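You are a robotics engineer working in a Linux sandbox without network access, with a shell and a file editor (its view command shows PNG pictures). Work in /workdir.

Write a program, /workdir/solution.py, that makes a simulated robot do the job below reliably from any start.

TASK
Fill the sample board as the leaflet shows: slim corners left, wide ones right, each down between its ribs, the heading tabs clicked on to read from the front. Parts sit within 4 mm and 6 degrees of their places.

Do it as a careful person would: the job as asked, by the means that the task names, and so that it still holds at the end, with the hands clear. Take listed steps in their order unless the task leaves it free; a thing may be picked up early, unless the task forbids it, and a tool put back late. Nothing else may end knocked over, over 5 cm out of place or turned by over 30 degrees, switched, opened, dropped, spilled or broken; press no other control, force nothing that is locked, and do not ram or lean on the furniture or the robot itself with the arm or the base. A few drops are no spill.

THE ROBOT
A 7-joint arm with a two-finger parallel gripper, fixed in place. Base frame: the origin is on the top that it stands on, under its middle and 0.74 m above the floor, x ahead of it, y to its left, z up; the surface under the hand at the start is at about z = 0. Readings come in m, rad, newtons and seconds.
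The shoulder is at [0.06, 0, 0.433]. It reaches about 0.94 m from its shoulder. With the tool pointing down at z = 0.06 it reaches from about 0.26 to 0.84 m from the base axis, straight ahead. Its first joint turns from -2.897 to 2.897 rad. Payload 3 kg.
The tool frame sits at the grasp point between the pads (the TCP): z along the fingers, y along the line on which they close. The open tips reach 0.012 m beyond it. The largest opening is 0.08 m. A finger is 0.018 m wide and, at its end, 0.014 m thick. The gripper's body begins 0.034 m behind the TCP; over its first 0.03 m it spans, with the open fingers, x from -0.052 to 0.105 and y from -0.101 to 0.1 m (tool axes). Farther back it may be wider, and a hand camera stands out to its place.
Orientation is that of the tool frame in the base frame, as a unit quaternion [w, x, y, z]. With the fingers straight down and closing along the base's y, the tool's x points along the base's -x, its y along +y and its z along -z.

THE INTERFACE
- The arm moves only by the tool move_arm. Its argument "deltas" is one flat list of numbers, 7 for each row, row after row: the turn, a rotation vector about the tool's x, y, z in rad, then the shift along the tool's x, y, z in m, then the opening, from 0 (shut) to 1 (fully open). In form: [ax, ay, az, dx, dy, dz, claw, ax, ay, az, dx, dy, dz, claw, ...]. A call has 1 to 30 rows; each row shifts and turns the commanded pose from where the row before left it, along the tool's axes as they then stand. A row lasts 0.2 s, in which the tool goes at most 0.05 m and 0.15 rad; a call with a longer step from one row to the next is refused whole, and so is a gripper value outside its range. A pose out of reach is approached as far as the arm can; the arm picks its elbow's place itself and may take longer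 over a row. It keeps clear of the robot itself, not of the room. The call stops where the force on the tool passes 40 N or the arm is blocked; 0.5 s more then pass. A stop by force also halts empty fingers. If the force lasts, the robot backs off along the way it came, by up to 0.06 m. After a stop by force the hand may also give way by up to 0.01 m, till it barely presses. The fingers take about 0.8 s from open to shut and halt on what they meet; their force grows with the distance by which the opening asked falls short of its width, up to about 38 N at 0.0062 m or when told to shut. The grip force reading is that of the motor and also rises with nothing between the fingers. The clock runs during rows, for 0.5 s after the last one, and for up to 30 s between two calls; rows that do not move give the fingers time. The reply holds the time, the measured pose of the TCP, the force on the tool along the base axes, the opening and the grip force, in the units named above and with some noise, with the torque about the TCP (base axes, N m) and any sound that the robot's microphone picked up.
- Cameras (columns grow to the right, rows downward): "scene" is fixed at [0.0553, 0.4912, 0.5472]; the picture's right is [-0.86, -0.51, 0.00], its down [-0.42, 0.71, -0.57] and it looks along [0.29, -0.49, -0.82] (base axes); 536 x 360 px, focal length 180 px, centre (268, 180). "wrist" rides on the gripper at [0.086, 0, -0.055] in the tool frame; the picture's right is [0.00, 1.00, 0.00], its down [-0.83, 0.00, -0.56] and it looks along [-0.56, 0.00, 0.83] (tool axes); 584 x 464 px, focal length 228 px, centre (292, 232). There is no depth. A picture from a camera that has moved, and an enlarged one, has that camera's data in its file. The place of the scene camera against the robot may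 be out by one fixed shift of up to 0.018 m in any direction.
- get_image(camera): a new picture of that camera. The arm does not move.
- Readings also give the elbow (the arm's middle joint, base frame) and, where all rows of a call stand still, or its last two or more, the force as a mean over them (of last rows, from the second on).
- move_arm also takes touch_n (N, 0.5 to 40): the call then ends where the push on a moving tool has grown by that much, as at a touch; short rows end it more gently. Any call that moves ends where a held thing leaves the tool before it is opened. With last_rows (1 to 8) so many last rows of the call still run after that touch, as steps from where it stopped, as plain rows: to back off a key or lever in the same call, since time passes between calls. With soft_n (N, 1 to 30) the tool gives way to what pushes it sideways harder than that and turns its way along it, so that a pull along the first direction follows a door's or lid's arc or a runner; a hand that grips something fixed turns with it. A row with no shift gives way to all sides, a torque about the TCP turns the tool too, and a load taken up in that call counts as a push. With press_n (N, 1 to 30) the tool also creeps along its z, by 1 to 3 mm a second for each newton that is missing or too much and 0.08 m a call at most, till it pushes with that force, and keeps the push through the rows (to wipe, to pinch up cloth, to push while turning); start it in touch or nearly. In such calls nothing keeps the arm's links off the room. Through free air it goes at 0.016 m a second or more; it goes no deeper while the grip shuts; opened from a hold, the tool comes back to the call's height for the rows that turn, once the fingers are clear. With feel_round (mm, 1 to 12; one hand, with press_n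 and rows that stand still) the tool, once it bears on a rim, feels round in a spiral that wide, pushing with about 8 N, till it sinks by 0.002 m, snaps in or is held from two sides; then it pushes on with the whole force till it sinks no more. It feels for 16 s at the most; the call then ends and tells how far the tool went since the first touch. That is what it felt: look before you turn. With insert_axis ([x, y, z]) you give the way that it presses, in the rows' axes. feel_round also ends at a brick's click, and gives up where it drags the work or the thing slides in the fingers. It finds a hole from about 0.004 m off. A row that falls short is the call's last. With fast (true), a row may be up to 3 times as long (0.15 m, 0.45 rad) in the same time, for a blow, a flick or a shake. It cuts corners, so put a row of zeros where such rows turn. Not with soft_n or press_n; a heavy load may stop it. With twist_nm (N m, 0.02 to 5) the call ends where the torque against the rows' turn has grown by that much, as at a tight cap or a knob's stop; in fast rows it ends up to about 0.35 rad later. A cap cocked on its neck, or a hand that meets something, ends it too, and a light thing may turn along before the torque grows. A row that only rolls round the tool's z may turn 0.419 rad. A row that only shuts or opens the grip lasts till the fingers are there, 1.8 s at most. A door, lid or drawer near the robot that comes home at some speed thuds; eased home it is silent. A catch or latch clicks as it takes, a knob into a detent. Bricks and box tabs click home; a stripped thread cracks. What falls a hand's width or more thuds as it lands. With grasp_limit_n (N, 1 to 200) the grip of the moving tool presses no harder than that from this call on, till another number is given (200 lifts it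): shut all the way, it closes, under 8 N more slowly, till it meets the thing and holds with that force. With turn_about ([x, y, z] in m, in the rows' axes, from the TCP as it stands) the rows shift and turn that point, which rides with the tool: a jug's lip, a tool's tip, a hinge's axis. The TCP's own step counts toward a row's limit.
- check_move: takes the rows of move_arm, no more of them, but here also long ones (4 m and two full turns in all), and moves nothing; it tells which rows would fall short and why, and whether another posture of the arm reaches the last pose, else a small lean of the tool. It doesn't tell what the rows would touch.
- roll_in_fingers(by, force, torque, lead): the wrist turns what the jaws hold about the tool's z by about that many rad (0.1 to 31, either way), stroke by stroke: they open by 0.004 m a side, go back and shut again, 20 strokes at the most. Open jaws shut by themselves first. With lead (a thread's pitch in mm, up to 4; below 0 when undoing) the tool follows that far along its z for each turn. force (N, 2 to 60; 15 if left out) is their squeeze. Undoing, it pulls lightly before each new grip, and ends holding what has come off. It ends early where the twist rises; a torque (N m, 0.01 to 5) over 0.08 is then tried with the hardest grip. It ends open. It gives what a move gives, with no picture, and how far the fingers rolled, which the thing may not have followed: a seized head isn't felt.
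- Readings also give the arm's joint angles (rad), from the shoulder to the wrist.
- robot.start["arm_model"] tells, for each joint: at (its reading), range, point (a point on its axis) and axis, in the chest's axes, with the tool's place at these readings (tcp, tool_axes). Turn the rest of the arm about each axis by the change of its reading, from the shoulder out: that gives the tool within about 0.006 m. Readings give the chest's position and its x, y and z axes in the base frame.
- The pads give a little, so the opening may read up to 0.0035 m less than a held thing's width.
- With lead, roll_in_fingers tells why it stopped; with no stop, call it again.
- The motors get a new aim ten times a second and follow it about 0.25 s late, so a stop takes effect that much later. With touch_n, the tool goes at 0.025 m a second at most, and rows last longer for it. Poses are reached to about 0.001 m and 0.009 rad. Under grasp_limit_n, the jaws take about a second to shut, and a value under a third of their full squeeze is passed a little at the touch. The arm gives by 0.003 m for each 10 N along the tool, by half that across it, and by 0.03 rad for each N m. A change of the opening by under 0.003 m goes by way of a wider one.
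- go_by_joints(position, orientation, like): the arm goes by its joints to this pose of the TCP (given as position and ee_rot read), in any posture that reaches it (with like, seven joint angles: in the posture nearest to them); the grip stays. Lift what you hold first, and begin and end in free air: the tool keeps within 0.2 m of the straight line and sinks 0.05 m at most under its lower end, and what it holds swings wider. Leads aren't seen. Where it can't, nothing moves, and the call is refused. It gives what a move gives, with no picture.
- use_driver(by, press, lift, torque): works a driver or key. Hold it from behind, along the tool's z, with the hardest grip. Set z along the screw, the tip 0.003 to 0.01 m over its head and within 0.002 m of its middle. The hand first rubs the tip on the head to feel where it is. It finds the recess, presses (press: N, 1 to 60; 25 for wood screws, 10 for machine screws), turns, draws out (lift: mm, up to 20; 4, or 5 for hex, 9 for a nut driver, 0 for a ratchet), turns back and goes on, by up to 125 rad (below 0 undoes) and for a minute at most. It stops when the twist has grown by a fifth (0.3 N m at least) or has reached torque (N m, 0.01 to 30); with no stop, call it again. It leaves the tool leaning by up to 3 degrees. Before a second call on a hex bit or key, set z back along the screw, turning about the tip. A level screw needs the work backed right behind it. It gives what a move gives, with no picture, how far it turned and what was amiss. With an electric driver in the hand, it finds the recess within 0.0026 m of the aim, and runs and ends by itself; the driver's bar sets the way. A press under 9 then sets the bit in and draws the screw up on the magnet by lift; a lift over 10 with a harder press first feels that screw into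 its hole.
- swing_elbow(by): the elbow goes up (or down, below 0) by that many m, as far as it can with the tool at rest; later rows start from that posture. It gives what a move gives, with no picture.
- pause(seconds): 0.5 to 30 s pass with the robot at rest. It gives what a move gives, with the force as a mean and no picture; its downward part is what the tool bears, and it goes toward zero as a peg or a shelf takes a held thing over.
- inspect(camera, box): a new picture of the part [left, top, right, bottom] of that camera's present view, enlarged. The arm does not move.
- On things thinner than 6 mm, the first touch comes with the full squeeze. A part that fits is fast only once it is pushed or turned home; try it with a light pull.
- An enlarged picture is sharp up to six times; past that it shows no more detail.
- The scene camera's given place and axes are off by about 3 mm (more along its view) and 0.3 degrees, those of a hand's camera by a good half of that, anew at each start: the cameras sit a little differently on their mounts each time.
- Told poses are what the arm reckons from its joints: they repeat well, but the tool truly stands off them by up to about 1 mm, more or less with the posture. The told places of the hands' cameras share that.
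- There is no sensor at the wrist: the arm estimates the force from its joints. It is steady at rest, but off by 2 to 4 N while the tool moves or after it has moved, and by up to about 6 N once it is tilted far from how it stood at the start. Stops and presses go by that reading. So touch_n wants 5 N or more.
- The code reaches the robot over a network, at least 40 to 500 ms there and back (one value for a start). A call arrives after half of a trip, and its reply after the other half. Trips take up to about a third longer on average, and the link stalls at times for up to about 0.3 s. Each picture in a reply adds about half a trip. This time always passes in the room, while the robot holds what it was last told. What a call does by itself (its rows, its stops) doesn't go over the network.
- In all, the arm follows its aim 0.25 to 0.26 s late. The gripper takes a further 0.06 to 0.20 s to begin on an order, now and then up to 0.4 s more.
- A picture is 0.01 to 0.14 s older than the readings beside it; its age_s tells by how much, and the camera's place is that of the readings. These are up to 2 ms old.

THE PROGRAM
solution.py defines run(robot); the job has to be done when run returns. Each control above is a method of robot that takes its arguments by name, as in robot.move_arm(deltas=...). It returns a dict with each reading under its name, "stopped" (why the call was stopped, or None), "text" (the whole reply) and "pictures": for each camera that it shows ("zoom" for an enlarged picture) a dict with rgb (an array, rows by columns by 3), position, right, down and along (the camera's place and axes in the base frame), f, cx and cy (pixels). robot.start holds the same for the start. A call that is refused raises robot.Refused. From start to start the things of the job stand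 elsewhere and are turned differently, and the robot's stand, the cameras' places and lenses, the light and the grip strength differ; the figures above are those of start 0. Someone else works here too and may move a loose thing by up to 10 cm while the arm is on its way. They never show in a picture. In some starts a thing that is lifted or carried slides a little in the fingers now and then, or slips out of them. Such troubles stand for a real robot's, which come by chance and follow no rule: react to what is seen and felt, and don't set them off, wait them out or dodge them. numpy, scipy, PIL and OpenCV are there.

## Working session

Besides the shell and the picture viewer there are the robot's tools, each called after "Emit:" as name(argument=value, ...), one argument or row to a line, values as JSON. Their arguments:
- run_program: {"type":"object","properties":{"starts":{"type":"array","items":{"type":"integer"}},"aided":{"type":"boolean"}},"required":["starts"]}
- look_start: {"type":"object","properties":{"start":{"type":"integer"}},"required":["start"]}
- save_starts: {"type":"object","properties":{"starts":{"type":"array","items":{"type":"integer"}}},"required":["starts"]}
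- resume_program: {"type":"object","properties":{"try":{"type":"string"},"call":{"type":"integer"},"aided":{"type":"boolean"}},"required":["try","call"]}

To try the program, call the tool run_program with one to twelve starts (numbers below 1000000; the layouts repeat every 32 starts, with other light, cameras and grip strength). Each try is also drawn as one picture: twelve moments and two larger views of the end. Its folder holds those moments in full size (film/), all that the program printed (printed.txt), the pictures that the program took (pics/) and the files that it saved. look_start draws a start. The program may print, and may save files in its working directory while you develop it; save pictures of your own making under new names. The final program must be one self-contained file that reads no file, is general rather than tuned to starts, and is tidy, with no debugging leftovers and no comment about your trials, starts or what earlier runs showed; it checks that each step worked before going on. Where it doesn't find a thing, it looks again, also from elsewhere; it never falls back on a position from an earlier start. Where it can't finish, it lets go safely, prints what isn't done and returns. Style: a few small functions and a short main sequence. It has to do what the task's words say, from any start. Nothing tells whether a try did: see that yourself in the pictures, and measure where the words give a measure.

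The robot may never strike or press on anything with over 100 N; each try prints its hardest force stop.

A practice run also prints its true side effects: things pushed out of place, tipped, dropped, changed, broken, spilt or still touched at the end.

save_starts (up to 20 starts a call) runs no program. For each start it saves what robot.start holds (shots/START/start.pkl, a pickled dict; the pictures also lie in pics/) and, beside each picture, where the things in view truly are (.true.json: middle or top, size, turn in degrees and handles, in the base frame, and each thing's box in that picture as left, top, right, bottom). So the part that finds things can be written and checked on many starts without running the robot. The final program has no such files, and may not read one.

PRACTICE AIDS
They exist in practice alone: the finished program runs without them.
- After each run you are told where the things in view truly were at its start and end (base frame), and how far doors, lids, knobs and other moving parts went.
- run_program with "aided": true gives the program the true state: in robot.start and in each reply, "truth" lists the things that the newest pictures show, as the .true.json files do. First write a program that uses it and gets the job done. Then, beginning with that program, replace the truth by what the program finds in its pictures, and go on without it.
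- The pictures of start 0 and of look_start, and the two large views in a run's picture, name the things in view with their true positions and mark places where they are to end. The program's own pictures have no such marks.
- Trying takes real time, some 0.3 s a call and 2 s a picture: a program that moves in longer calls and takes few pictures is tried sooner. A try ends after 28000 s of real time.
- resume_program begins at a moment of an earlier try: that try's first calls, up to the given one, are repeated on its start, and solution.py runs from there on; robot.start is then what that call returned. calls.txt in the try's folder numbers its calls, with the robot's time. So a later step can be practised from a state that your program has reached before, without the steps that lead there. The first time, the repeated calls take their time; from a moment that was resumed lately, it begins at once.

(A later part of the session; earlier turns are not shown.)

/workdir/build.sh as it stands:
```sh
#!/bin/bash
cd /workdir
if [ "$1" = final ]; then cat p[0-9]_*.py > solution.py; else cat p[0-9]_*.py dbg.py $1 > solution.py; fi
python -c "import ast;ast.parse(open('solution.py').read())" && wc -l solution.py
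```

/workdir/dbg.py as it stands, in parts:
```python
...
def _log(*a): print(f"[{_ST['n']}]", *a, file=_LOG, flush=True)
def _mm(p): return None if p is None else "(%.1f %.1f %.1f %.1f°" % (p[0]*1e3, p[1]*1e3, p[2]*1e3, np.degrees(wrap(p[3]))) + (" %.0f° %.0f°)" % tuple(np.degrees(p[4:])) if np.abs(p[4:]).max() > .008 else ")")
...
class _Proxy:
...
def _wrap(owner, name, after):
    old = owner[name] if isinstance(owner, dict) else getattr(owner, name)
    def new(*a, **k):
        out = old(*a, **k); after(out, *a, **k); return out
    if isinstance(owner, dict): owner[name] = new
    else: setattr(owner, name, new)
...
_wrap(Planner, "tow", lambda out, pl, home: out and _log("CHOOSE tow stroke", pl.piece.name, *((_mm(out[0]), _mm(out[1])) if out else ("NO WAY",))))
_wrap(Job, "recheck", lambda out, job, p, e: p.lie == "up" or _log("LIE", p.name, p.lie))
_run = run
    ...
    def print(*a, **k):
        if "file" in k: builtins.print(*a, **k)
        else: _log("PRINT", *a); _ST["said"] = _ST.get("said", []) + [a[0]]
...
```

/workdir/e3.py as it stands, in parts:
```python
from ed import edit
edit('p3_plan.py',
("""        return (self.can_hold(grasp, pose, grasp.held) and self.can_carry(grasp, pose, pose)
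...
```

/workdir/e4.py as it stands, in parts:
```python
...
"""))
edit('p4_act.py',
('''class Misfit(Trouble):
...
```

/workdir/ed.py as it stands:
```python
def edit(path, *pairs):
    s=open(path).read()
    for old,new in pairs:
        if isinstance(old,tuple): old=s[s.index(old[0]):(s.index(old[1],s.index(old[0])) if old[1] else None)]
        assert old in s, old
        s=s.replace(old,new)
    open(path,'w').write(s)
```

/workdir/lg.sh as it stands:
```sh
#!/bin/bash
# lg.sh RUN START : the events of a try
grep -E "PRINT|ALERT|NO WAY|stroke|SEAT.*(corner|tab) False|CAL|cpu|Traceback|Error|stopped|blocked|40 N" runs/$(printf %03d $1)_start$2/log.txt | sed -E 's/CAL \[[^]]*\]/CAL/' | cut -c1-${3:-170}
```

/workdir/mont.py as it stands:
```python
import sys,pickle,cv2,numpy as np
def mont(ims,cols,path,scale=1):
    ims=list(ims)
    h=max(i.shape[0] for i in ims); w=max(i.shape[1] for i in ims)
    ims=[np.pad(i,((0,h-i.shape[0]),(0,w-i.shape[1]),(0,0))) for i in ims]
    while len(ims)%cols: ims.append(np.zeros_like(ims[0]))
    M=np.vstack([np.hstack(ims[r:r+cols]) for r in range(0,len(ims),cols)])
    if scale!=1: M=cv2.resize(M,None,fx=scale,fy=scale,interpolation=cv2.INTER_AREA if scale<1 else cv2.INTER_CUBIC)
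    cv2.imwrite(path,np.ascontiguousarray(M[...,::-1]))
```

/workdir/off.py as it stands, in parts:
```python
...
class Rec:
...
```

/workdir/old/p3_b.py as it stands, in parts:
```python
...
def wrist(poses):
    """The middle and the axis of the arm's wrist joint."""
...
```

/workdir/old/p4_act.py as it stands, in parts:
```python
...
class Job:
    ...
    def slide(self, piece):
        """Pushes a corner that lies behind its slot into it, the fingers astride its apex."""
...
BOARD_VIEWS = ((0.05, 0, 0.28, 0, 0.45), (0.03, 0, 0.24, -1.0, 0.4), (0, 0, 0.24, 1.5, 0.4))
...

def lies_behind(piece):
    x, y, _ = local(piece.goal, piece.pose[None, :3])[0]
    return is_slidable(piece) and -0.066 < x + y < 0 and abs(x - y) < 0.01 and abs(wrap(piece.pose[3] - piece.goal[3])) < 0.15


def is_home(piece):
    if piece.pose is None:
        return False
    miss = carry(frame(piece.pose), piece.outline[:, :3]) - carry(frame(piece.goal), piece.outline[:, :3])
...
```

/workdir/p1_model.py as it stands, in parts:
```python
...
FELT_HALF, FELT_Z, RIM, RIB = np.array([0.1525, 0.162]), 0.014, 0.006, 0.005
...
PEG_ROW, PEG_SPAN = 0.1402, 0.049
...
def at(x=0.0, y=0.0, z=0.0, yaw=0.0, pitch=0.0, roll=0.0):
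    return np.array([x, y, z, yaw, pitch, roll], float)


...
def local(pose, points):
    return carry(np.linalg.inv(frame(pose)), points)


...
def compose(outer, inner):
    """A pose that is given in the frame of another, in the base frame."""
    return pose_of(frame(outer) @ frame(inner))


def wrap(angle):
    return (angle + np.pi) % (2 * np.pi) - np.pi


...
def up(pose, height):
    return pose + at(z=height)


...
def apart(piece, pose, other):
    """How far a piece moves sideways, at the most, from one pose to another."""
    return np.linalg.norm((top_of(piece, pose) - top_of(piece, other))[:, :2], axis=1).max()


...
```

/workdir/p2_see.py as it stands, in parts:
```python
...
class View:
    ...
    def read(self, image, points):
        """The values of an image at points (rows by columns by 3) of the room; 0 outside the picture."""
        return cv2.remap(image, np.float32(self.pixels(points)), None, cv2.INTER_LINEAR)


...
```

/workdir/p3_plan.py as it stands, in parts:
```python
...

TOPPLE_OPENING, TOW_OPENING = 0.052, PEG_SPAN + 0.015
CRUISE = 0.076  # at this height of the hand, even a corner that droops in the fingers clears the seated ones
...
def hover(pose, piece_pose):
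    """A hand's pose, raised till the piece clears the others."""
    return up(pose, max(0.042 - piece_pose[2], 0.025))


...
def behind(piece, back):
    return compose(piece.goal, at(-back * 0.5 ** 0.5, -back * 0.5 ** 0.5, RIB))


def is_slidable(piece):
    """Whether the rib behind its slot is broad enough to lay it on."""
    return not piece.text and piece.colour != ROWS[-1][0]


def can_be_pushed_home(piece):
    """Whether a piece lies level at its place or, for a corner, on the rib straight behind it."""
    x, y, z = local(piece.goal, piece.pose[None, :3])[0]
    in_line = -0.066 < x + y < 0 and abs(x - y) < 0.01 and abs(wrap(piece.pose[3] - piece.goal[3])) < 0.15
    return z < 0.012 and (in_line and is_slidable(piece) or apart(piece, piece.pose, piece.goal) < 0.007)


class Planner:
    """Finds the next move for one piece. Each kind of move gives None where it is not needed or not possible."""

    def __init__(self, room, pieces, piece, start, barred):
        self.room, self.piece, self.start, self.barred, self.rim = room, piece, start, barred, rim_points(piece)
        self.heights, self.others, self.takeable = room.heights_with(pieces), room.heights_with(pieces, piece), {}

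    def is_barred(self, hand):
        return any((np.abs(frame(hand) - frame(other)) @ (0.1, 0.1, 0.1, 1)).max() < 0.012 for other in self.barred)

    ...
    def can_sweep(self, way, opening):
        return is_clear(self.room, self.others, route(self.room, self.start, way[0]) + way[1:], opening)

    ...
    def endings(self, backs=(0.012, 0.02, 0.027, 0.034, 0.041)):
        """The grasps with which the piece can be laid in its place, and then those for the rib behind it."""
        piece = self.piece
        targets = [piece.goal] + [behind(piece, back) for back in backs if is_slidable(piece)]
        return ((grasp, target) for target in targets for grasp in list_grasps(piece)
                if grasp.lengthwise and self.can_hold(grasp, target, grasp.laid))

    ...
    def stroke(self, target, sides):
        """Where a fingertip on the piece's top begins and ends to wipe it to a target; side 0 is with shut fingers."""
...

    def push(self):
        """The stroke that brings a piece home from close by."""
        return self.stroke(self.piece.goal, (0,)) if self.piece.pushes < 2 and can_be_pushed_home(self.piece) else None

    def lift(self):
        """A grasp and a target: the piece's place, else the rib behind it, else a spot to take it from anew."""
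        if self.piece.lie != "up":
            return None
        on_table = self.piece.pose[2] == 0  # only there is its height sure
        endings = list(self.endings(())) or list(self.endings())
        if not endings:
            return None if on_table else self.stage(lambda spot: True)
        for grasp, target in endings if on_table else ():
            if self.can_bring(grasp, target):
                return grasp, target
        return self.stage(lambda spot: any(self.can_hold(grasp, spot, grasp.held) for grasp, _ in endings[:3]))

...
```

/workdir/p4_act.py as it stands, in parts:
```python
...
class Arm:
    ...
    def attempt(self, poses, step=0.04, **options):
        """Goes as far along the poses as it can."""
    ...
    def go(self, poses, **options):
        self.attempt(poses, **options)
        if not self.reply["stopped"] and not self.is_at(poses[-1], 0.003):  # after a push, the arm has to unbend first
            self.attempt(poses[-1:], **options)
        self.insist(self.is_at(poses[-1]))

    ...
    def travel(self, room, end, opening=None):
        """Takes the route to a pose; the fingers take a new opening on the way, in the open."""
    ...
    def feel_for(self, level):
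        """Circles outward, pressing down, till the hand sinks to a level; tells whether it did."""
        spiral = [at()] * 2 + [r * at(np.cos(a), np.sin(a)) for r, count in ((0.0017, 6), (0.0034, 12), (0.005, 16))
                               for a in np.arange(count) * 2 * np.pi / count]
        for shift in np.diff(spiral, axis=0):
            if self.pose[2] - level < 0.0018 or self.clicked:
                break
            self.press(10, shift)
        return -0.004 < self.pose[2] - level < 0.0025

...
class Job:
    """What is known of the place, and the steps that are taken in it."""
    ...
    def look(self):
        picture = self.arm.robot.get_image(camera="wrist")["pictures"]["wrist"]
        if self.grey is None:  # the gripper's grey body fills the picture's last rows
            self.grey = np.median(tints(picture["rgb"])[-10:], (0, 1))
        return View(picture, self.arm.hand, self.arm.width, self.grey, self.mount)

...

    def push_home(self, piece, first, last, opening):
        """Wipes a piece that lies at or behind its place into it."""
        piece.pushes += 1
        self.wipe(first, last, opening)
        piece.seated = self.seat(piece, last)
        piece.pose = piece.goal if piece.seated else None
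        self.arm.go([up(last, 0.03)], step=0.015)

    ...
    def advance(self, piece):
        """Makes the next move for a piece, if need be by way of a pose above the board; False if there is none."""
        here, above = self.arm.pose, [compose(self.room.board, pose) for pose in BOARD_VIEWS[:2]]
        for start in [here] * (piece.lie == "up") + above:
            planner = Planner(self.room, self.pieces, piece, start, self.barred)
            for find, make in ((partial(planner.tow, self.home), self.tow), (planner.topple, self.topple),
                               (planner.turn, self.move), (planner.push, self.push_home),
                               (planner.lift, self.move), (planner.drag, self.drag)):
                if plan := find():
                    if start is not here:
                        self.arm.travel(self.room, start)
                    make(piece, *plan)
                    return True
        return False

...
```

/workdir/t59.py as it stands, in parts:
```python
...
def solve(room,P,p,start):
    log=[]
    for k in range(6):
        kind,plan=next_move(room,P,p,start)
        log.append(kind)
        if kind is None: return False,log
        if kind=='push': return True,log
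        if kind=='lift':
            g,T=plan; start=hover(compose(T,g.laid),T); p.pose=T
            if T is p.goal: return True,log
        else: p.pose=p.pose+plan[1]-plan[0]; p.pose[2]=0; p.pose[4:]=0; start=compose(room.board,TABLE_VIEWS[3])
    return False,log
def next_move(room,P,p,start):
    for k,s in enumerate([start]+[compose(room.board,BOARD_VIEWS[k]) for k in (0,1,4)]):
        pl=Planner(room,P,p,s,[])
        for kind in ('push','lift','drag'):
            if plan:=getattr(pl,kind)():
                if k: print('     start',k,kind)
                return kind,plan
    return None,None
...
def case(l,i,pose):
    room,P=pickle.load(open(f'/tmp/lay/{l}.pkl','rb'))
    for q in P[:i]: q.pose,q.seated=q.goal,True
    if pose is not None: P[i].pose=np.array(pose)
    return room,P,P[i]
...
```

Emit:
resume_program(
  try="036_start45",
  call=314,
  aided=true,
)

```text
start 45: the program ran to its end; ended at 558 s after 32 calls; force stops 0; side effects: sb wide red is still touched; picture: runs/037_start45/film.png
truly, at the start (base frame, m): sample board middle [0.303, 0.243, 0.011], turned -91.0 degrees; slim black corner sample middle [0.223, -0.014, 0.009], turned -95.0 degrees; slim white corner sample middle [0.372, 0.486, 0.009], turned -92.0 degrees; slim gold corner sample middle [0.335, -0.16, 0.009], turned -111.0 degrees; slim brown corner sample middle [0.278, 0.607, 0.009], turned -66.0 degrees; slim red corner sample middle [0.442, 0.483, 0.009], turned -87.0 degrees; medium black corner sample middle [0.228, -0.148, 0.009], turned -81.0 degrees; medium white corner sample middle [0.279, 0.483, 0.009], turned -98.0 degrees; medium gold corner sample middle [0.441, 0.607, 0.009], turned -90.0 degrees; medium brown corner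 sample middle [0.441, -0.016, 0.009], turned -89.0 degrees; medium red corner sample middle [0.371, -0.013, 0.009], turned -94.0 degrees; wide black corner sample middle [0.443, -0.174, 0.009], turned -88.0 degrees; wide white corner sample middle [0.369, 0.608, 0.009], turned -92.0 degrees; wide gold corner sample middle [0.509, -0.017, 0.009], turned -87.0 degrees; wide brown corner sample middle [0.532, 0.652, 0.009], turned -108.0 degrees; wide red corner sample middle [0.522, 0.497, 0.009], turned -91.0 degrees
truly, at the end (base frame, m): sample board middle [0.303, 0.243, 0.011], turned -91.0 degrees; slim black corner sample middle [0.391, 0.348, 0.023], turned -91.0 degrees; slim white corner sample middle [0.34, 0.349, 0.023], turned -91.0 degrees; slim gold corner sample middle [0.289, 0.35, 0.023], turned -91.0 degrees; slim brown corner sample middle [0.239, 0.352, 0.023], turned -91.0 degrees; slim red corner sample middle [0.188, 0.352, 0.023], turned -91.0 degrees; medium black corner sample middle [0.388, 0.241, 0.023], turned -92.0 degrees; medium white corner sample middle [0.337, 0.242, 0.023], turned -91.0 degrees; medium gold corner sample middle [0.286, 0.243, 0.023], turned -91.0 degrees; medium brown corner sample middle [0.235, 0.243, 0.023], turned -91.0 degrees; medium red corner sample middle [0.185, 0.244, 0.023], turned -91.0 degrees; wide white corner sample middle [0.369, 0.608, 0.009], turned -92.0 degrees; wide brown corner sample middle [0.532, 0.652, 0.009], turned -108.0 degrees; wide red corner sample middle [0.183, 0.137, 0.026], turned -91.0 degrees; blue heading tab middle [0.628, 0.512, 0.007], turned -58.0 degrees
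0 prints; last:
```

```bash
cd /workdir && grep -E "PEEK|press_n" runs/037_start45/log.txt | sed -E 's/ q4 .*//' | cut -c1-150; python - <<'E'
from mont import mont
import glob,cv2,numpy as np
fs=sorted(glob.glob('runs/037_start45/pics/*wrist.png'))[-13:]
mont([cv2.resize(cv2.imread(f)[170:380,170:420,::-1],None,fx=1.5,fy=1.5) for f in [fs[i] for i in (0,2,4,6,8,12)]],3,'v/a.png')
E
```

```text
[8] PEEK over (230.8 133.7 61.1 -0.7° 32° 0°) ([0.214, 0.135, 0.028], -91.0, 0, [0.019, 0.036])
[10] PEEK touch (230.1 133.5 50.9 -0.7° 31° -0°) ([0.214, 0.135, 0.027], -91.0, 0, [0.019, 0.036])
[11]   move_arm 4 {'press_n': 8} [232.4, 133.6, 50.1] w0.0 F [-0.0, 2.0, 7.0]
[12] PEEK pressed (232.4 133.6 50.1 -1.1° 31° -0°) ([0.215, 0.135, 0.029], -92.0, 8, [0.017, 0.042])
[13]   move_arm 8 {'press_n': 8} [220.8, 134.3, 50.9] w0.0 F [2.0, 4.0, 6.0]
[14] PEEK 12 (220.8 134.3 50.9 -1.0° 31° -0°) ([0.205, 0.136, 0.027], -92.0, 0, [0.019, 0.036])
[15]   move_arm 8 {'press_n': 8} [208.5, 134.5, 50.9] w0.0 F [5.0, 3.0, 8.0]
[16] PEEK 12 (208.5 134.5 50.9 -1.3° 31° -0°) ([0.198, 0.136, 0.027], -91.0, 0, [0.019, 0.036])
[17]   move_arm 4 {'press_n': 8} [203.0, 134.7, 50.6] w0.0 F [1.0, 2.0, 10.0]
[18] PEEK 5 (203.0 134.7 50.6 -1.0° 31° -0°) ([0.193, 0.137, 0.027], -91.0, 0, [0.019, 0.036])
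[19]   move_arm 4 {'press_n': 8} [198.8, 134.3, 50.8] w0.0 F [1.0, 3.0, 5.0]
[20] PEEK 3 (198.8 134.3 50.8 -1.0° 31° -0°) ([0.19, 0.136, 0.027], -91.0, 0, [0.019, 0.036])
[21]   move_arm 4 {'press_n': 8} [198.3, 134.3, 50.7] w0.0 F [3.0, 4.0, 8.0]
[22] PEEK 2 (198.3 134.3 50.7 -1.0° 31° -0°) ([0.19, 0.136, 0.027], -91.0, 0, [0.019, 0.036])
[23]   move_arm 4 {'press_n': 8} [195.5, 134.2, 51.1] w0.0 F [2.0, 2.0, 9.0]
[24] PEEK 2 (195.5 134.2 51.1 -1.2° 31° -0°) ([0.188, 0.136, 0.027], -90.0, 7, [0.015, 0.039])
[25]   move_arm 4 {'press_n': 8} [193.6, 134.8, 50.9] w0.0 F [0.0, 4.0, 9.0]
[26] PEEK 2 (193.6 134.8 50.9 -1.0° 31° -0°) ([0.187, 0.137, 0.027], -91.0, 7, [0.015, 0.039])
[27]   move_arm 4 {'press_n': 8} [191.4, 134.3, 50.7] w0.0 F [0.0, 2.0, 9.0]
[28] PEEK 2 (191.4 134.3 50.7 -1.2° 31° -0°) ([0.186, 0.136, 0.027], -91.0, 8, [0.014, 0.039])
[29]   move_arm 4 {'press_n': 8} [189.4, 134.2, 50.5] w0.0 F [2.0, 4.0, 8.0]
[30] PEEK 2 (189.4 134.2 50.5 -1.1° 31° -0°) ([0.184, 0.136, 0.026], -91.0, 7, [0.014, 0.039])
[31]   move_arm 4 {'press_n': 8} [186.9, 134.5, 50.1] w0.0 F [1.0, 1.0, 9.0]
[32] PEEK 2 (186.9 134.5 50.1 -1.0° 31° -0°) ([0.183, 0.137, 0.026], -91.0, 7, [0.014, 0.039])
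```

View /workdir/v/a.png

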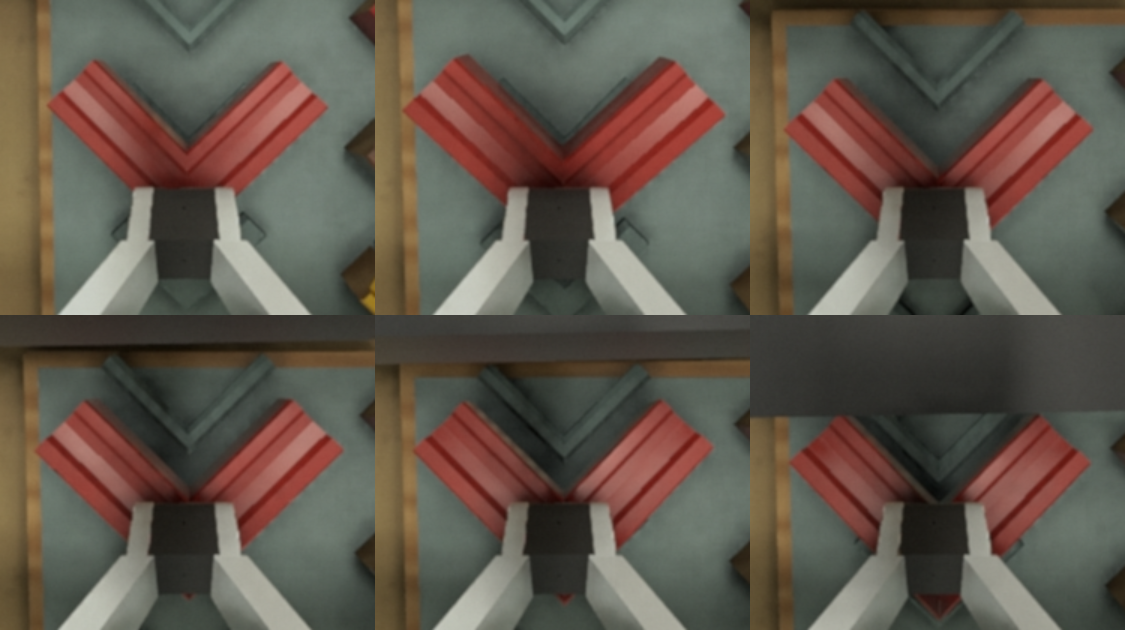

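```bash
cd /workdir && cat > x_push.py <<'E'

def _run(robot):
    job = Job(robot); arm = job.arm; p = job.pieces[10]; arm.opening = .074
    P, G = at(.2461, .1336, .019, np.radians(134)), at(.2121, .1342, .019, np.radians(134))
    g, pitch = .024, .55
    tip = compose(at(g / 8 ** .5, g / 8 ** .5, .001 + .018 * np.sin(pitch), -.75 * np.pi, pitch), at(.009, 0, .012))
    first, last = compose(compose(P, at(-.005, -.005)), tip), compose(G, tip)
    def peek(tag):
        job.look(); t = [t for t in _ST["truth"] if "wide red" in t["name"]]
        _log("PEEK", tag, _mm(arm.pose - last), np.round(arm.reply["wrist_force"]), t and (t[0]["centre"], t[0]["yaw"], t[0]["tilt"], t[0]["foot_top_z"]))
    arm.travel(None, up(first, 0.03), g)
    arm.go([first], touch_n=8); peek("down")
    for k in (20, 8, 4, 2, 0, -2, -4):
        arm.attempt([last + at(k / 1000)], step=.003, touch_n=6); peek(k)
        if arm.reply["stopped"]: break
    arm.go([arm.pose + at(.004), arm.pose + at(.004, 0, .03)]); peek("up")
E
./build.sh x_push.py
```

```text
1377 solution.py
```

Emit:
resume_program(
  try="036_start45",
  call=314,
  aided=true,
)

```text
start 45: the program ran to its end; ended at 544 s after 24 calls; force stops 0; side effects: none; picture: runs/038_start45/film.png
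truly, at the start (base frame, m): sample board middle [0.303, 0.243, 0.011], turned -91.0 degrees; slim black corner sample middle [0.223, -0.014, 0.009], turned -95.0 degrees; slim white corner sample middle [0.372, 0.486, 0.009], turned -92.0 degrees; slim gold corner sample middle [0.335, -0.16, 0.009], turned -111.0 degrees; slim brown corner sample middle [0.278, 0.607, 0.009], turned -66.0 degrees; slim red corner sample middle [0.442, 0.483, 0.009], turned -87.0 degrees; medium black corner sample middle [0.228, -0.148, 0.009], turned -81.0 degrees; medium white corner sample middle [0.279, 0.483, 0.009], turned -98.0 degrees; medium gold corner sample middle [0.441, 0.607, 0.009], turned -90.0 degrees; medium brown corner sample middle [0.441, -0.016, 0.009], turned -89.0 degrees; medium red corner sample middle [0.371, -0.013, 0.009], turned -94.0 degrees; wide black corner sample middle [0.443, -0.174, 0.009], turned -88.0 degrees; wide white corner sample middle [0.369, 0.608, 0.009], turned -92.0 degrees; wide gold corner sample middle [0.509, -0.017, 0.009], turned -87.0 degrees; wide brown corner sample middle [0.532, 0.652, 0.009], turned -108.0 degrees; wide red corner sample middle [0.522, 0.497, 0.009], turned -91.0 degrees
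truly, at the end (base frame, m): sample board middle [0.302, 0.242, 0.011], turned -91.0 degrees; slim black corner sample middle [0.391, 0.348, 0.023], turned -91.0 degrees; slim white corner sample middle [0.34, 0.349, 0.023], turned -91.0 degrees; slim gold corner sample middle [0.289, 0.35, 0.023], turned -91.0 degrees; slim brown corner sample middle [0.239, 0.351, 0.023], turned -91.0 degrees; slim red corner sample middle [0.187, 0.352, 0.023], turned -91.0 degrees; medium black corner sample middle [0.387, 0.241, 0.023], turned -92.0 degrees; medium white corner sample middle [0.336, 0.242, 0.023], turned -91.0 degrees; medium gold corner sample middle [0.286, 0.242, 0.023], turned -91.0 degrees; medium brown corner sample middle [0.235, 0.243, 0.023], turned -91.0 degrees; medium red corner sample middle [0.184, 0.244, 0.023], turned -91.0 degrees; wide white corner sample middle [0.369, 0.608, 0.009], turned -92.0 degrees; wide brown corner sample middle [0.532, 0.652, 0.009], turned -108.0 degrees; wide red corner sample middle [0.179, 0.136, 0.023], turned -91.0 degrees; green heading tab middle [0.64, -0.102, 0.007], turned -80.0 degrees; blue heading tab middle [0.628, 0.512, 0.007], turned -58.0 degrees
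0 prints; last:
```

```bash
cd /workdir && grep -E "PEEK|ALERT|Error|Trouble" runs/038_start45/log.txt | sed -E 's/ q4 .*//' | cut -c1-150; python - <<'E'
from mont import mont
import glob,cv2,numpy as np
fs=sorted(glob.glob('runs/038_start45/pics/*wrist.png'))[1:]
mont([cv2.resize(cv2.imread(f)[170:380,170:420,::-1],None,fx=1.5,fy=1.5) for f in [fs[i] for i in (0,1,3,-3,-2,-1)]],3,'v/a.png')
E
```

```text
[8] PEEK down (40.5 -0.4 -0.5 0.1°) [-1.  3. -1.] ([0.214, 0.135, 0.028], -91.0, 0, [0.019, 0.036])
[10] PEEK 20 (20.0 -0.1 -0.6 -0.5°) [-2.  2. -1.] ([0.201, 0.135, 0.028], -91.0, 0, [0.019, 0.036])
[12] PEEK 8 (8.9 -0.3 0.7 0.3°) [-2.  0.  1.] ([0.19, 0.135, 0.027], -91.0, 9, [0.014, 0.041])
[14] PEEK 4 (3.9 0.0 -0.0 -0.2°) [-3.  3. -0.] ([0.185, 0.135, 0.027], -90.0, 7, [0.014, 0.039])
[16] PEEK 2 (2.0 0.1 -0.0 0.1°) [-1.  4.  0.] ([0.183, 0.135, 0.026], -91.0, 5, [0.013, 0.039])
[18] PEEK 0 (-0.4 -0.4 -0.1 0.0°) [-1.  3.  0.] ([0.18, 0.136, 0.023], -92.0, 0, [0.014, 0.031])
[20] PEEK -2 (-1.4 0.3 0.3 -0.1°) [-0.  3.  2.] ([0.18, 0.136, 0.023], -92.0, 0, [0.014, 0.031])
[22] PEEK -4 (-0.7 0.8 1.0 -0.2°) [-2.  2.  0.] ([0.179, 0.136, 0.023], -91.0, 0, [0.014, 0.031])
[24] PEEK up (2.2 0.1 29.9 -0.3° -1° 0°) [-2.  2. -1.] ([0.179, 0.136, 0.023], -91.0, 0, [0.014, 0.031])
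```

View /workdir/v/a.png

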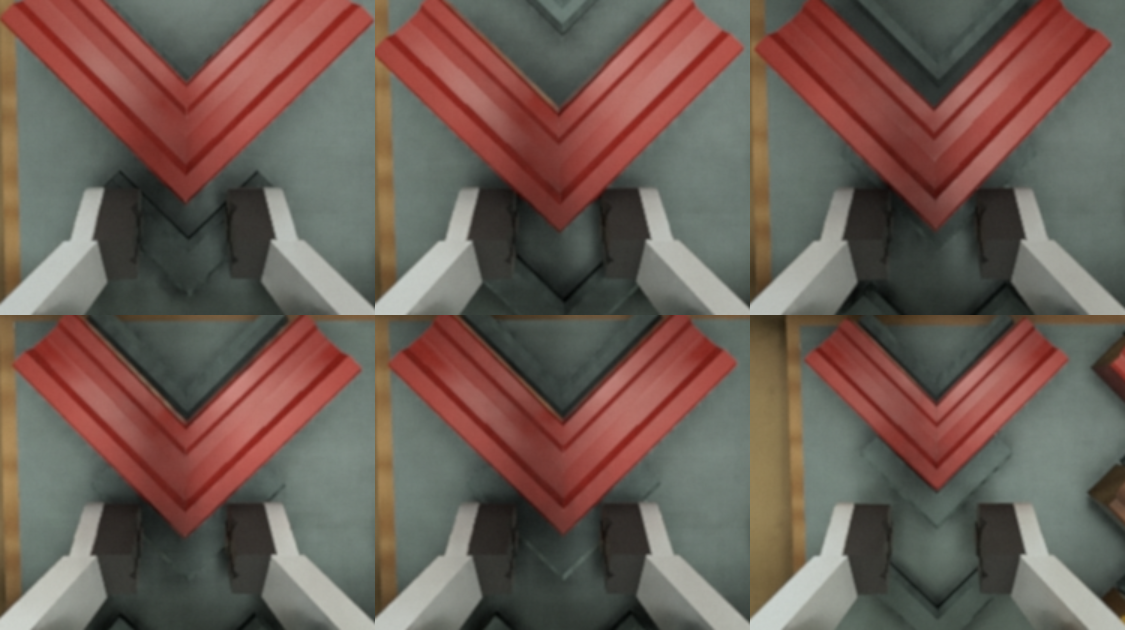

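```bash
cd /workdir && cat > /tmp/e.py <<'E'
from ed import edit
edit('p3_plan.py',('TOPPLE_OPENING, TOW_OPENING = 0.052, PEG_SPAN + 0.015','SLIDE_OPENING, TOPPLE_OPENING, TOW_OPENING = 0.024, 0.052, PEG_SPAN + 0.015'),
(('def can_be_pushed_home(piece):','class Planner:'),'''def lies_behind(piece):
    """Whether a corner lies on the rib behind its slot."""
    x, y, z = local(piece.goal, piece.pose[None, :3])[0]
    in_line = -0.07 < x + y < -0.005 and abs(x - y) < 0.015 and abs(wrap(piece.pose[3] - piece.goal[3])) < 0.25
    return is_slidable(piece) and in_line and z < 0.012


'''),
(('    def push(self):','    def lift(self):'),'''    def slide(self):
        """The way of the fingers, astride its apex, that slides a corner off the rib and into its slot."""
        piece = self.piece
        if piece.pushes < 2 and lies_behind(piece):
            level = at(*piece.pose[:2], FELT_Z + RIB, piece.pose[3])
            for turn, pitch in product((0, 0.2, -0.2, 0.4, -0.4, 0.55, -0.55), (0.3, 0.55, 0.8)):
                x, y = SLIDE_OPENING / 2 * np.array([np.cos(np.pi / 4 - turn), np.sin(np.pi / 4 - turn)])
                edges = at(x, y, 0.0015 + 0.018 * np.sin(pitch), turn - piece.slot[3], pitch)
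                tips = compose(edges, at(0.009, 0, 0.012))
                first, last = compose(level, tips - at(0.005, 0.005)), compose(behind(piece, -0.001), tips)
                if self.can_sweep([up(first, 0.03), first, last], SLIDE_OPENING) and not self.is_barred(first):
                    return first, last
        return None

    def push(self, reach, tries):
        """The stroke that brings a piece home from close by."""
        piece = self.piece
        close = piece.pose[2] - piece.goal[2] < 0.012 and apart(piece, piece.pose, piece.goal) < reach
        return self.stroke(piece.goal, (0,)) if close and piece.pushes < tries else None

'''))
edit('p4_act.py',('''                               (planner.turn, self.move), (planner.push, self.push_home),
                               (planner.lift, self.move), (planner.drag, self.drag)):''',
'''                               (planner.turn, self.move), (planner.slide, self.slide),
                               (partial(planner.push, 0.007, 2), self.push_home), (planner.lift, self.move),
                               (partial(planner.push, 0.05, 6), self.push_home), (planner.drag, self.drag)):'''),
('''    def push_home(self, piece, first, last, opening):
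        """Wipes a piece that lies at or behind its place into it."""''','''    def slide(self, piece, first, last):
        """Slides a corner forward into its slot; the press that follows shows whether it is down."""
        self.barred.append(first)
        self.arm.travel(self.room, up(first, 0.03), SLIDE_OPENING)
        self.arm.go([first], step=0.01, touch_n=8)
        self.arm.attempt([last], step=0.002, touch_n=6)
        self.arm.go([self.arm.pose + at(*(first - last)[:2] / 4), up(first, 0.03)], step=0.015)
        piece.pose = piece.goal

    def push_home(self, piece, first, last, opening):
        """Wipes a piece that lies at or near its place into it."""'''),
('''        for shift in np.diff(spiral, axis=0):''','''        for shift in np.diff(spiral + [at()], axis=0):'''))
edit('dbg.py',('''_wrap(Job, "recheck",''','''_wrap(Planner, "slide", lambda out, pl: lies_behind(pl.piece) and _log("CHOOSE slide", pl.piece.name, "at", _mm(pl.piece.pose), *((_mm(out[0]), _mm(out[1])) if out else ("NO WAY",))))
_wrap(Job, "recheck",'''))
edit('t59.py',("for kind in ('push','lift','drag'):","for kind in ('slide','lift','drag'):"),("if kind=='push': return True,log","if kind=='slide': return True,log"))
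E
python - <<'E'
import sys; sys.path.insert(0,'/workdir'); exec(open('/tmp/e.py').read())
E
sed -i 's/stroke|SEAT/stroke|slide|SEAT/' lg.sh
cat > t66.py <<'E'
from t59 import *
for run,s in ((36,45),(36,51),(36,52)):
    job=Rec(run,s).job(); pickle.dump((job.room,job.pieces),open(f'/tmp/lay/{s%32}.pkl','wb'))
for l in range(32):
    o=[]
    for i in range(15):
        room,P,p=case(l,i,None) if i in (0,1,5,6,10,11,12) else (None,)*3
        if p is None: continue
        pl=Planner(room,P,p,compose(room.board,BOARD_VIEWS[0]),[])
        if any(pl.endings(())): continue
        g,T=next(pl.endings()); p.pose=T; start=hover(compose(T,g.laid),T)
        S=Planner(room,P,p,start,[]).slide(); p.pose=p.goal
        K=Planner(room,P,p,up(S[0],.03) if S else start,[]).push(.007,2)
        o.append(f'{i}:d{np.linalg.norm((T-p.goal)[:2])*1e3:.0f} slide '+('%.0f/%.0f'%tuple(np.degrees(S[0][3:5]-room.board[3:5])) if S else 'NONE')+' press '+('%.0f/%.0f'%tuple(np.degrees(K[0][3:5]-room.board[3:5])) if K else 'NONE'))
    if o: print(l,' | '.join(o),flush=True)
E
python t66.py
```

```text
1 10:d27 slide 0/32 press -0/32
4 10:d20 slide 0/17 press 7/17
6 10:d12 slide 0/32 press -30/32
9 10:d20 slide 0/17 press -0/17
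10 10:d34 slide 0/32 press -0/32
11 10:d12 slide 0/32 press -15/32
13 10:d20 slide 0/17 press -0/17
17 10:d20 slide 0/17 press -8/17
19 10:d27 slide 0/17 press -0/17
20 5:d12 slide 0/17 press -0/17 | 10:d12 slide 0/32 press -30/32
22 10:d12 slide 0/32 press -0/32
23 10:d27 slide 0/17 press -0/17
24 10:d20 slide 0/32 press -0/32
27 10:d34 slide 0/32 press -0/46
29 5:d20 slide 0/17 press -0/17
30 10:d34 slide 0/32 press -0/32
```

```bash
cd /workdir && cat > /tmp/e.py <<'E'
from ed import edit
edit('p3_plan.py',(('''            level = at(*piece.pose[:2], FELT_Z + RIB, piece.pose[3])''','''                first, last = compose(level'''),'''            level, middle = at(*piece.pose[:2], FELT_Z + RIB, piece.pose[3]), SLIDE_OPENING / 8 ** 0.5
            for pitch in (0.3, 0.55, 0.8):
                edges = at(middle, middle, 0.0015 + 0.018 * np.sin(pitch), -piece.slot[3], pitch)
                tips = compose(edges, at(0.009, 0, 0.012))
'''))
edit('p4_act.py',('''        self.arm.go([self.arm.pose + at(*(first - last)[:2] / 4), up(first, 0.03)], step=0.015)''','''        self.arm.go([first, up(first, 0.03)], step=0.015)'''))
E
python - <<'E'
import sys; sys.path.insert(0,'/workdir'); exec(open('/tmp/e.py').read())
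E
grep -n -A13 "def slide" p3_plan.py; ./build.sh
```

```text
313:    def slide(self):
314-        """The way of the fingers, astride its apex, that slides a corner off the rib and into its slot."""
315-        piece = self.piece
316-        if piece.pushes < 2 and lies_behind(piece):
317-            level, middle = at(*piece.pose[:2], FELT_Z + RIB, piece.pose[3]), SLIDE_OPENING / 8 ** 0.5
318-            for pitch in (0.3, 0.55, 0.8):
319-                edges = at(middle, middle, 0.0015 + 0.018 * np.sin(pitch), -piece.slot[3], pitch)
320-                tips = compose(edges, at(0.009, 0, 0.012))
321-                first, last = compose(level, tips - at(0.005, 0.005)), compose(behind(piece, -0.001), tips)
322-                if self.can_sweep([up(first, 0.03), first, last], SLIDE_OPENING) and not self.is_barred(first):
323-                    return first, last
324-        return None
325-
326-    def push(self, reach, tries):
1387 solution.py
```

Emit:
run_program(
  starts=[106,91,94,84,93],
  aided=true,
)

```text
start 106: the program ran to its end; ended at 1184 s after 853 calls; force stops 0; side effects: none; picture: runs/039_start106/film.png
truly, at the start (base frame, m): sample board middle [0.272, 0.28, 0.011], turned -86.0 degrees; slim black corner sample middle [0.229, 0.032, 0.009], turned -93.0 degrees; slim white corner sample middle [0.315, 0.53, 0.009], turned -93.0 degrees; slim gold corner sample middle [0.292, -0.113, 0.009], turned -93.0 degrees; slim brown corner sample middle [0.168, 0.688, 0.009], turned -102.0 degrees; slim red corner sample middle [0.393, 0.541, 0.009], turned -93.0 degrees; medium black corner sample middle [0.212, -0.084, 0.009], turned -86.0 degrees; medium white corner sample middle [0.214, 0.532, 0.009],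 turned 174.0 degrees; medium gold corner sample middle [0.391, 0.657, 0.009], turned -90.0 degrees; medium brown corner sample middle [0.391, 0.034, 0.009], turned -89.0 degrees; medium red corner sample middle [0.321, 0.037, 0.009], turned -94.0 degrees; wide black corner sample middle [0.397, -0.09, 0.009], turned -86.0 degrees; wide white corner sample middle [0.319, 0.658, 0.009], turned -92.0 degrees; wide gold corner sample middle [0.459, 0.033, 0.009], turned -87.0 degrees; wide brown corner sample middle [0.47, 0.694, 0.009], turned -94.0 degrees; wide red corner sample middle [0.459, 0.534, 0.009], turned -89.0 degrees
truly, at the end (base frame, m): sample board middle [0.272, 0.28, 0.011], turned -86.0 degrees; slim black corner sample middle [0.349, 0.394, 0.023], turned -86.0 degrees; slim white corner sample middle [0.299, 0.391, 0.023], turned -86.0 degrees; slim gold corner sample middle [0.248, 0.387, 0.023], turned -85.0 degrees; slim brown corner sample middle [0.197, 0.384, 0.023], turned -86.0 degrees; slim red corner sample middle [0.147, 0.38, 0.023], turned -85.0 degrees; medium black corner sample middle [0.141, -0.118, 0.009], turned -84.0 degrees; medium white corner sample middle [0.306, 0.284, 0.023], turned -85.0 degrees; medium gold corner sample middle [0.255, 0.28, 0.023], turned -85.0 degrees; medium brown corner sample middle [0.204, 0.275, 0.023], turned -85.0 degrees; medium red corner sample middle [0.153, 0.272, 0.023], turned -86.0 degrees; wide black corner sample middle [0.362, 0.179, 0.023], turned -86.0 degrees; wide white corner sample middle [0.312, 0.175, 0.023], turned -85.0 degrees; wide gold corner sample middle [0.261, 0.172, 0.023], turned -85.0 degrees; wide brown corner sample middle [0.211, 0.168, 0.023], turned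 -85.0 degrees; wide red corner sample middle [0.159, 0.163, 0.023], turned -86.0 degrees
2 prints; last: Not done: medium black corner

start 91: the program ran to its end; ended at 1195 s after 916 calls; force stops 0; side effects: none; picture: runs/039_start91/film.png
truly, at the start (base frame, m): sample board middle [0.27, 0.283, 0.011], turned -90.0 degrees; slim black corner sample middle [0.201, 0.024, 0.009], turned -99.0 degrees; slim white corner sample middle [0.278, 0.525, 0.009], turned -101.0 degrees; slim gold corner sample middle [0.317, -0.11, 0.009], turned -90.0 degrees; slim brown corner sample middle [0.193, 0.668, 0.009], turned -95.0 degrees; slim red corner sample middle [0.38, 0.525, 0.009], turned -82.0 degrees; medium black corner sample middle [0.234, -0.121, 0.009], turned -103.0 degrees; medium white corner sample middle [0.193, 0.521, 0.009], turned -89.0 degrees; medium gold corner sample middle [0.391, 0.657, 0.009], turned -90.0 degrees; medium brown corner sample middle [0.391, 0.034, 0.009], turned -89.0 degrees; medium red corner sample middle [0.321, 0.028, 0.009], turned -92.0 degrees; wide black corner sample middle [0.398, -0.11, 0.009], turned -83.0 degrees; wide white corner sample middle [0.319, 0.658, 0.009], turned -92.0 degrees; wide gold corner sample middle [0.459, 0.033, 0.009], turned -87.0 degrees; wide brown corner sample middle [0.467, 0.674, 0.009], turned -102.0 degrees; wide red corner sample middle [0.459, 0.534, 0.009], turned -89.0 degrees
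truly, at the end (base frame, m): sample board middle [0.27, 0.282, 0.011], turned -90.0 degrees; slim black corner sample middle [0.357, 0.39, 0.023], turned -90.0 degrees; slim white corner sample middle [0.308, 0.39, 0.023], turned -90.0 degrees; slim gold corner sample middle [0.257, 0.391, 0.023], turned -90.0 degrees; slim brown corner sample middle [0.206, 0.391, 0.023], turned -90.0 degrees; slim red corner sample middle [0.154, 0.391, 0.023], turned -90.0 degrees; medium black corner sample middle [0.355, 0.282, 0.023], turned -90.0 degrees; medium white corner sample middle [0.305, 0.282, 0.023], turned -91.0 degrees; medium gold corner sample middle [0.254, 0.283, 0.023], turned -91.0 degrees; medium brown corner sample middle [0.202, 0.282, 0.023], turned -90.0 degrees; medium red corner sample middle [0.152, 0.283, 0.023], turned -90.0 degrees; wide black corner sample middle [0.352, 0.174, 0.023], turned -90.0 degrees; wide white corner sample middle [0.302, 0.174, 0.023], turned -90.0 degrees; wide gold corner sample middle [0.251, 0.175, 0.023], turned -91.0 degrees; wide brown corner sample middle [0.201, 0.175, 0.023], turned -90.0 degrees; wide red corner sample middle [0.149, 0.175, 0.023], turned -91.0 degrees
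3 prints; last: The board is filled.

start 94: the program ran to its end; ended at 1530 s after 980 calls; force stops 0; side effects: none; picture: runs/039_start94/film.png
truly, at the start (base frame, m): sample board middle [0.288, 0.238, 0.011], turned -92.0 degrees; slim black corner sample middle [0.209, -0.017, 0.009], turned -119.0 degrees; slim white corner sample middle [0.352, 0.49, 0.009], turned -83.0 degrees; slim gold corner sample middle [0.361, -0.17, 0.009], turned -103.0 degrees; slim brown corner sample middle [0.27, 0.629, 0.009], turned -64.0 degrees; slim red corner sample middle [0.429, 0.475, 0.009], turned -91.0 degrees; medium black corner sample middle [0.245, -0.167, 0.009], turned -50.0 degrees; medium white corner sample middle [0.262, 0.478, 0.009], turned -102.0 degrees; medium gold corner sample middle [0.441, 0.607, 0.009], turned -90.0 degrees; medium brown corner sample middle [0.441, -0.016, 0.009], turned -89.0 degrees; medium red corner sample middle [0.371, -0.013, 0.009], turned -94.0 degrees; wide black corner sample middle [0.439, -0.137, 0.009], turned -90.0 degrees; wide white corner sample middle [0.369, 0.608, 0.009], turned -92.0 degrees; wide gold corner sample middle [0.521, -0.054, 0.009], turned -93.0 degrees; wide brown corner sample middle [0.524, 0.619, 0.009], turned -95.0 degrees; wide red corner sample middle [0.521, 0.491, 0.009], turned -90.0 degrees
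truly, at the end (base frame, m): sample board middle [0.287, 0.237, 0.011], turned -92.0 degrees; slim black corner sample middle [0.377, 0.342, 0.023], turned -92.0 degrees; slim white corner sample middle [0.326, 0.344, 0.023], turned -92.0 degrees; slim gold corner sample middle [0.275, 0.346, 0.023], turned -92.0 degrees; slim brown corner sample middle [0.225, 0.348, 0.023], turned -92.0 degrees; slim red corner sample middle [0.174, 0.348, 0.023], turned -92.0 degrees; medium black corner sample middle [0.372, 0.235, 0.023], turned -92.0 degrees; medium white corner sample middle [0.321, 0.236, 0.023], turned -92.0 degrees; medium gold corner sample middle [0.27, 0.238, 0.023], turned -91.0 degrees; medium brown corner sample middle [0.219, 0.24, 0.023], turned -92.0 degrees; medium red corner sample middle [0.169, 0.242, 0.023], turned -92.0 degrees; wide black corner sample middle [0.367, 0.126, 0.023], turned -92.0 degrees; wide white corner sample middle [0.316, 0.128, 0.023], turned -92.0 degrees; wide gold corner sample middle [0.265, 0.13, 0.023], turned -92.0 degrees; wide brown corner sample middle [0.215, 0.132, 0.023], turned -91.0 degrees; wide red corner sample middle [0.163, 0.133, 0.023], turned -92.0 degrees
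7 prints; last: The board is filled.

start 84: the program ran to its end; ended at 698 s after 537 calls; force stops 0; side effects: none; picture: runs/039_start84/film.png
truly, at the start (base frame, m): sample board middle [0.324, 0.137, 0.011], turned -89.0 degrees; slim black corner sample middle [0.269, -0.128, 0.009], turned -84.0 degrees; slim white corner sample middle [0.358, 0.376, 0.009], turned -98.0 degrees; slim gold corner sample middle [0.338, -0.277, 0.009], turned -90.0 degrees; slim brown corner sample middle [0.284, 0.536, 0.009], turned -103.0 degrees; slim red corner sample middle [0.443, 0.383, 0.009], turned -87.0 degrees; medium black corner sample middle [0.25, -0.271, 0.009], turned -79.0 degrees; medium white corner sample middle [0.228, 0.381, 0.009], turned -93.0 degrees; medium gold corner sample middle [0.452, 0.494, 0.009], turned -91.0 degrees; medium brown corner sample middle [0.441, -0.116, 0.009], turned -89.0 degrees; medium red corner sample middle [0.371, -0.113, 0.009], turned -94.0 degrees; wide black corner sample middle [0.446, -0.255, 0.009], turned -85.0 degrees; wide white corner sample middle [0.369, 0.508, 0.009], turned -92.0 degrees; wide gold corner sample middle [0.517, -0.14, 0.009], turned -93.0 degrees; wide brown corner sample middle [0.552, 0.51, 0.009], turned -125.0 degrees; wide red corner sample middle [0.509, 0.384, 0.009], turned -89.0 degrees
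truly, at the end (base frame, m): sample board middle [0.325, 0.136, 0.011], turned -89.0 degrees; slim black corner sample middle [0.409, 0.246, 0.023], turned -90.0 degrees; slim white corner sample middle [0.358, 0.245, 0.023], turned -89.0 degrees; slim gold corner sample middle [0.307, 0.245, 0.023], turned -89.0 degrees; slim brown corner sample middle [0.256, 0.243, 0.023], turned -89.0 degrees; slim red corner sample middle [0.205, 0.241, 0.023], turned -89.0 degrees; medium black corner sample middle [0.409, 0.137, 0.023], turned -89.0 degrees; medium white corner sample middle [0.358, 0.137, 0.023], turned -89.0 degrees; medium gold corner sample middle [0.308, 0.136, 0.023], turned -89.0 degrees; medium brown corner sample middle [0.256, 0.135, 0.023], turned -89.0 degrees; medium red corner sample middle [0.206, 0.134, 0.023], turned -89.0 degrees; wide black corner sample middle [0.409, 0.03, 0.023], turned -90.0 degrees; wide white corner sample middle [0.358, 0.029, 0.023], turned -89.0 degrees; wide gold corner sample middle [0.309, 0.028, 0.023], turned -88.0 degrees; wide brown corner sample middle [0.257, 0.028, 0.023], turned -89.0 degrees; wide red corner sample middle [0.205, 0.026, 0.023], turned -89.0 degrees
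1 prints; last: The board is filled.

start 93: the program ran to its end; ended at 1046 s after 645 calls; force stops 0; side effects: none; picture: runs/039_start93/film.png
truly, at the start (base frame, m): sample board middle [0.329, 0.125, 0.011], turned -89.0 degrees; slim black corner sample middle [0.299, -0.13, 0.009], turned -90.0 degrees; slim white corner sample middle [0.373, 0.386, 0.009], turned -92.0 degrees; slim gold corner sample middle [0.327, -0.266, 0.009], turned -108.0 degrees; slim brown corner sample middle [0.179, 0.468, 0.009], turned -62.0 degrees; slim red corner sample middle [0.443, 0.383, 0.009], turned -87.0 degrees; medium black corner sample middle [0.189, -0.161, 0.009], turned -63.0 degrees; medium white corner sample middle [0.297, 0.394, 0.009], turned -92.0 degrees; medium gold corner sample middle [0.441, 0.507, 0.009], turned -90.0 degrees; medium brown corner sample middle [0.441, -0.116, 0.009], turned -89.0 degrees; medium red corner sample middle [0.371, -0.113, 0.009], turned -94.0 degrees; wide black corner sample middle [0.458, -0.283, 0.009], turned -85.0 degrees; wide white corner sample middle [0.369, 0.508, 0.009], turned -92.0 degrees; wide gold corner sample middle [0.509, -0.117, 0.009], turned -87.0 degrees; wide brown corner sample middle [0.518, 0.539, 0.009], turned -92.0 degrees; wide red corner sample middle [0.523, 0.404, 0.009], turned -94.0 degrees
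truly, at the end (base frame, m): sample board middle [0.329, 0.125, 0.011], turned -89.0 degrees; slim black corner sample middle [0.413, 0.234, 0.023], turned -89.0 degrees; slim white corner sample middle [0.363, 0.233, 0.023], turned -89.0 degrees; slim gold corner sample middle [0.312, 0.232, 0.023], turned -88.0 degrees; slim brown corner sample middle [0.262, 0.231, 0.023], turned -89.0 degrees; slim red corner sample middle [0.211, 0.23, 0.023], turned -89.0 degrees; medium black corner sample middle [0.414, 0.126, 0.023], turned -89.0 degrees; medium white corner sample middle [0.363, 0.125, 0.023], turned -89.0 degrees; medium gold corner sample middle [0.312, 0.124, 0.023], turned -89.0 degrees; medium brown corner sample middle [0.261, 0.123, 0.023], turned -89.0 degrees; medium red corner sample middle [0.209, 0.123, 0.023], turned -89.0 degrees; wide black corner sample middle [0.414, 0.018, 0.023], turned -89.0 degrees; wide white corner sample middle [0.363, 0.016, 0.023], turned -89.0 degrees; wide gold corner sample middle [0.312, 0.016, 0.023], turned -89.0 degrees; wide brown corner sample middle [0.261, 0.015, 0.023], turned -89.0 degrees; wide red corner sample middle [0.21, 0.015, 0.023], turned -89.0 degrees
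2 prints; last: The board is filled.
```

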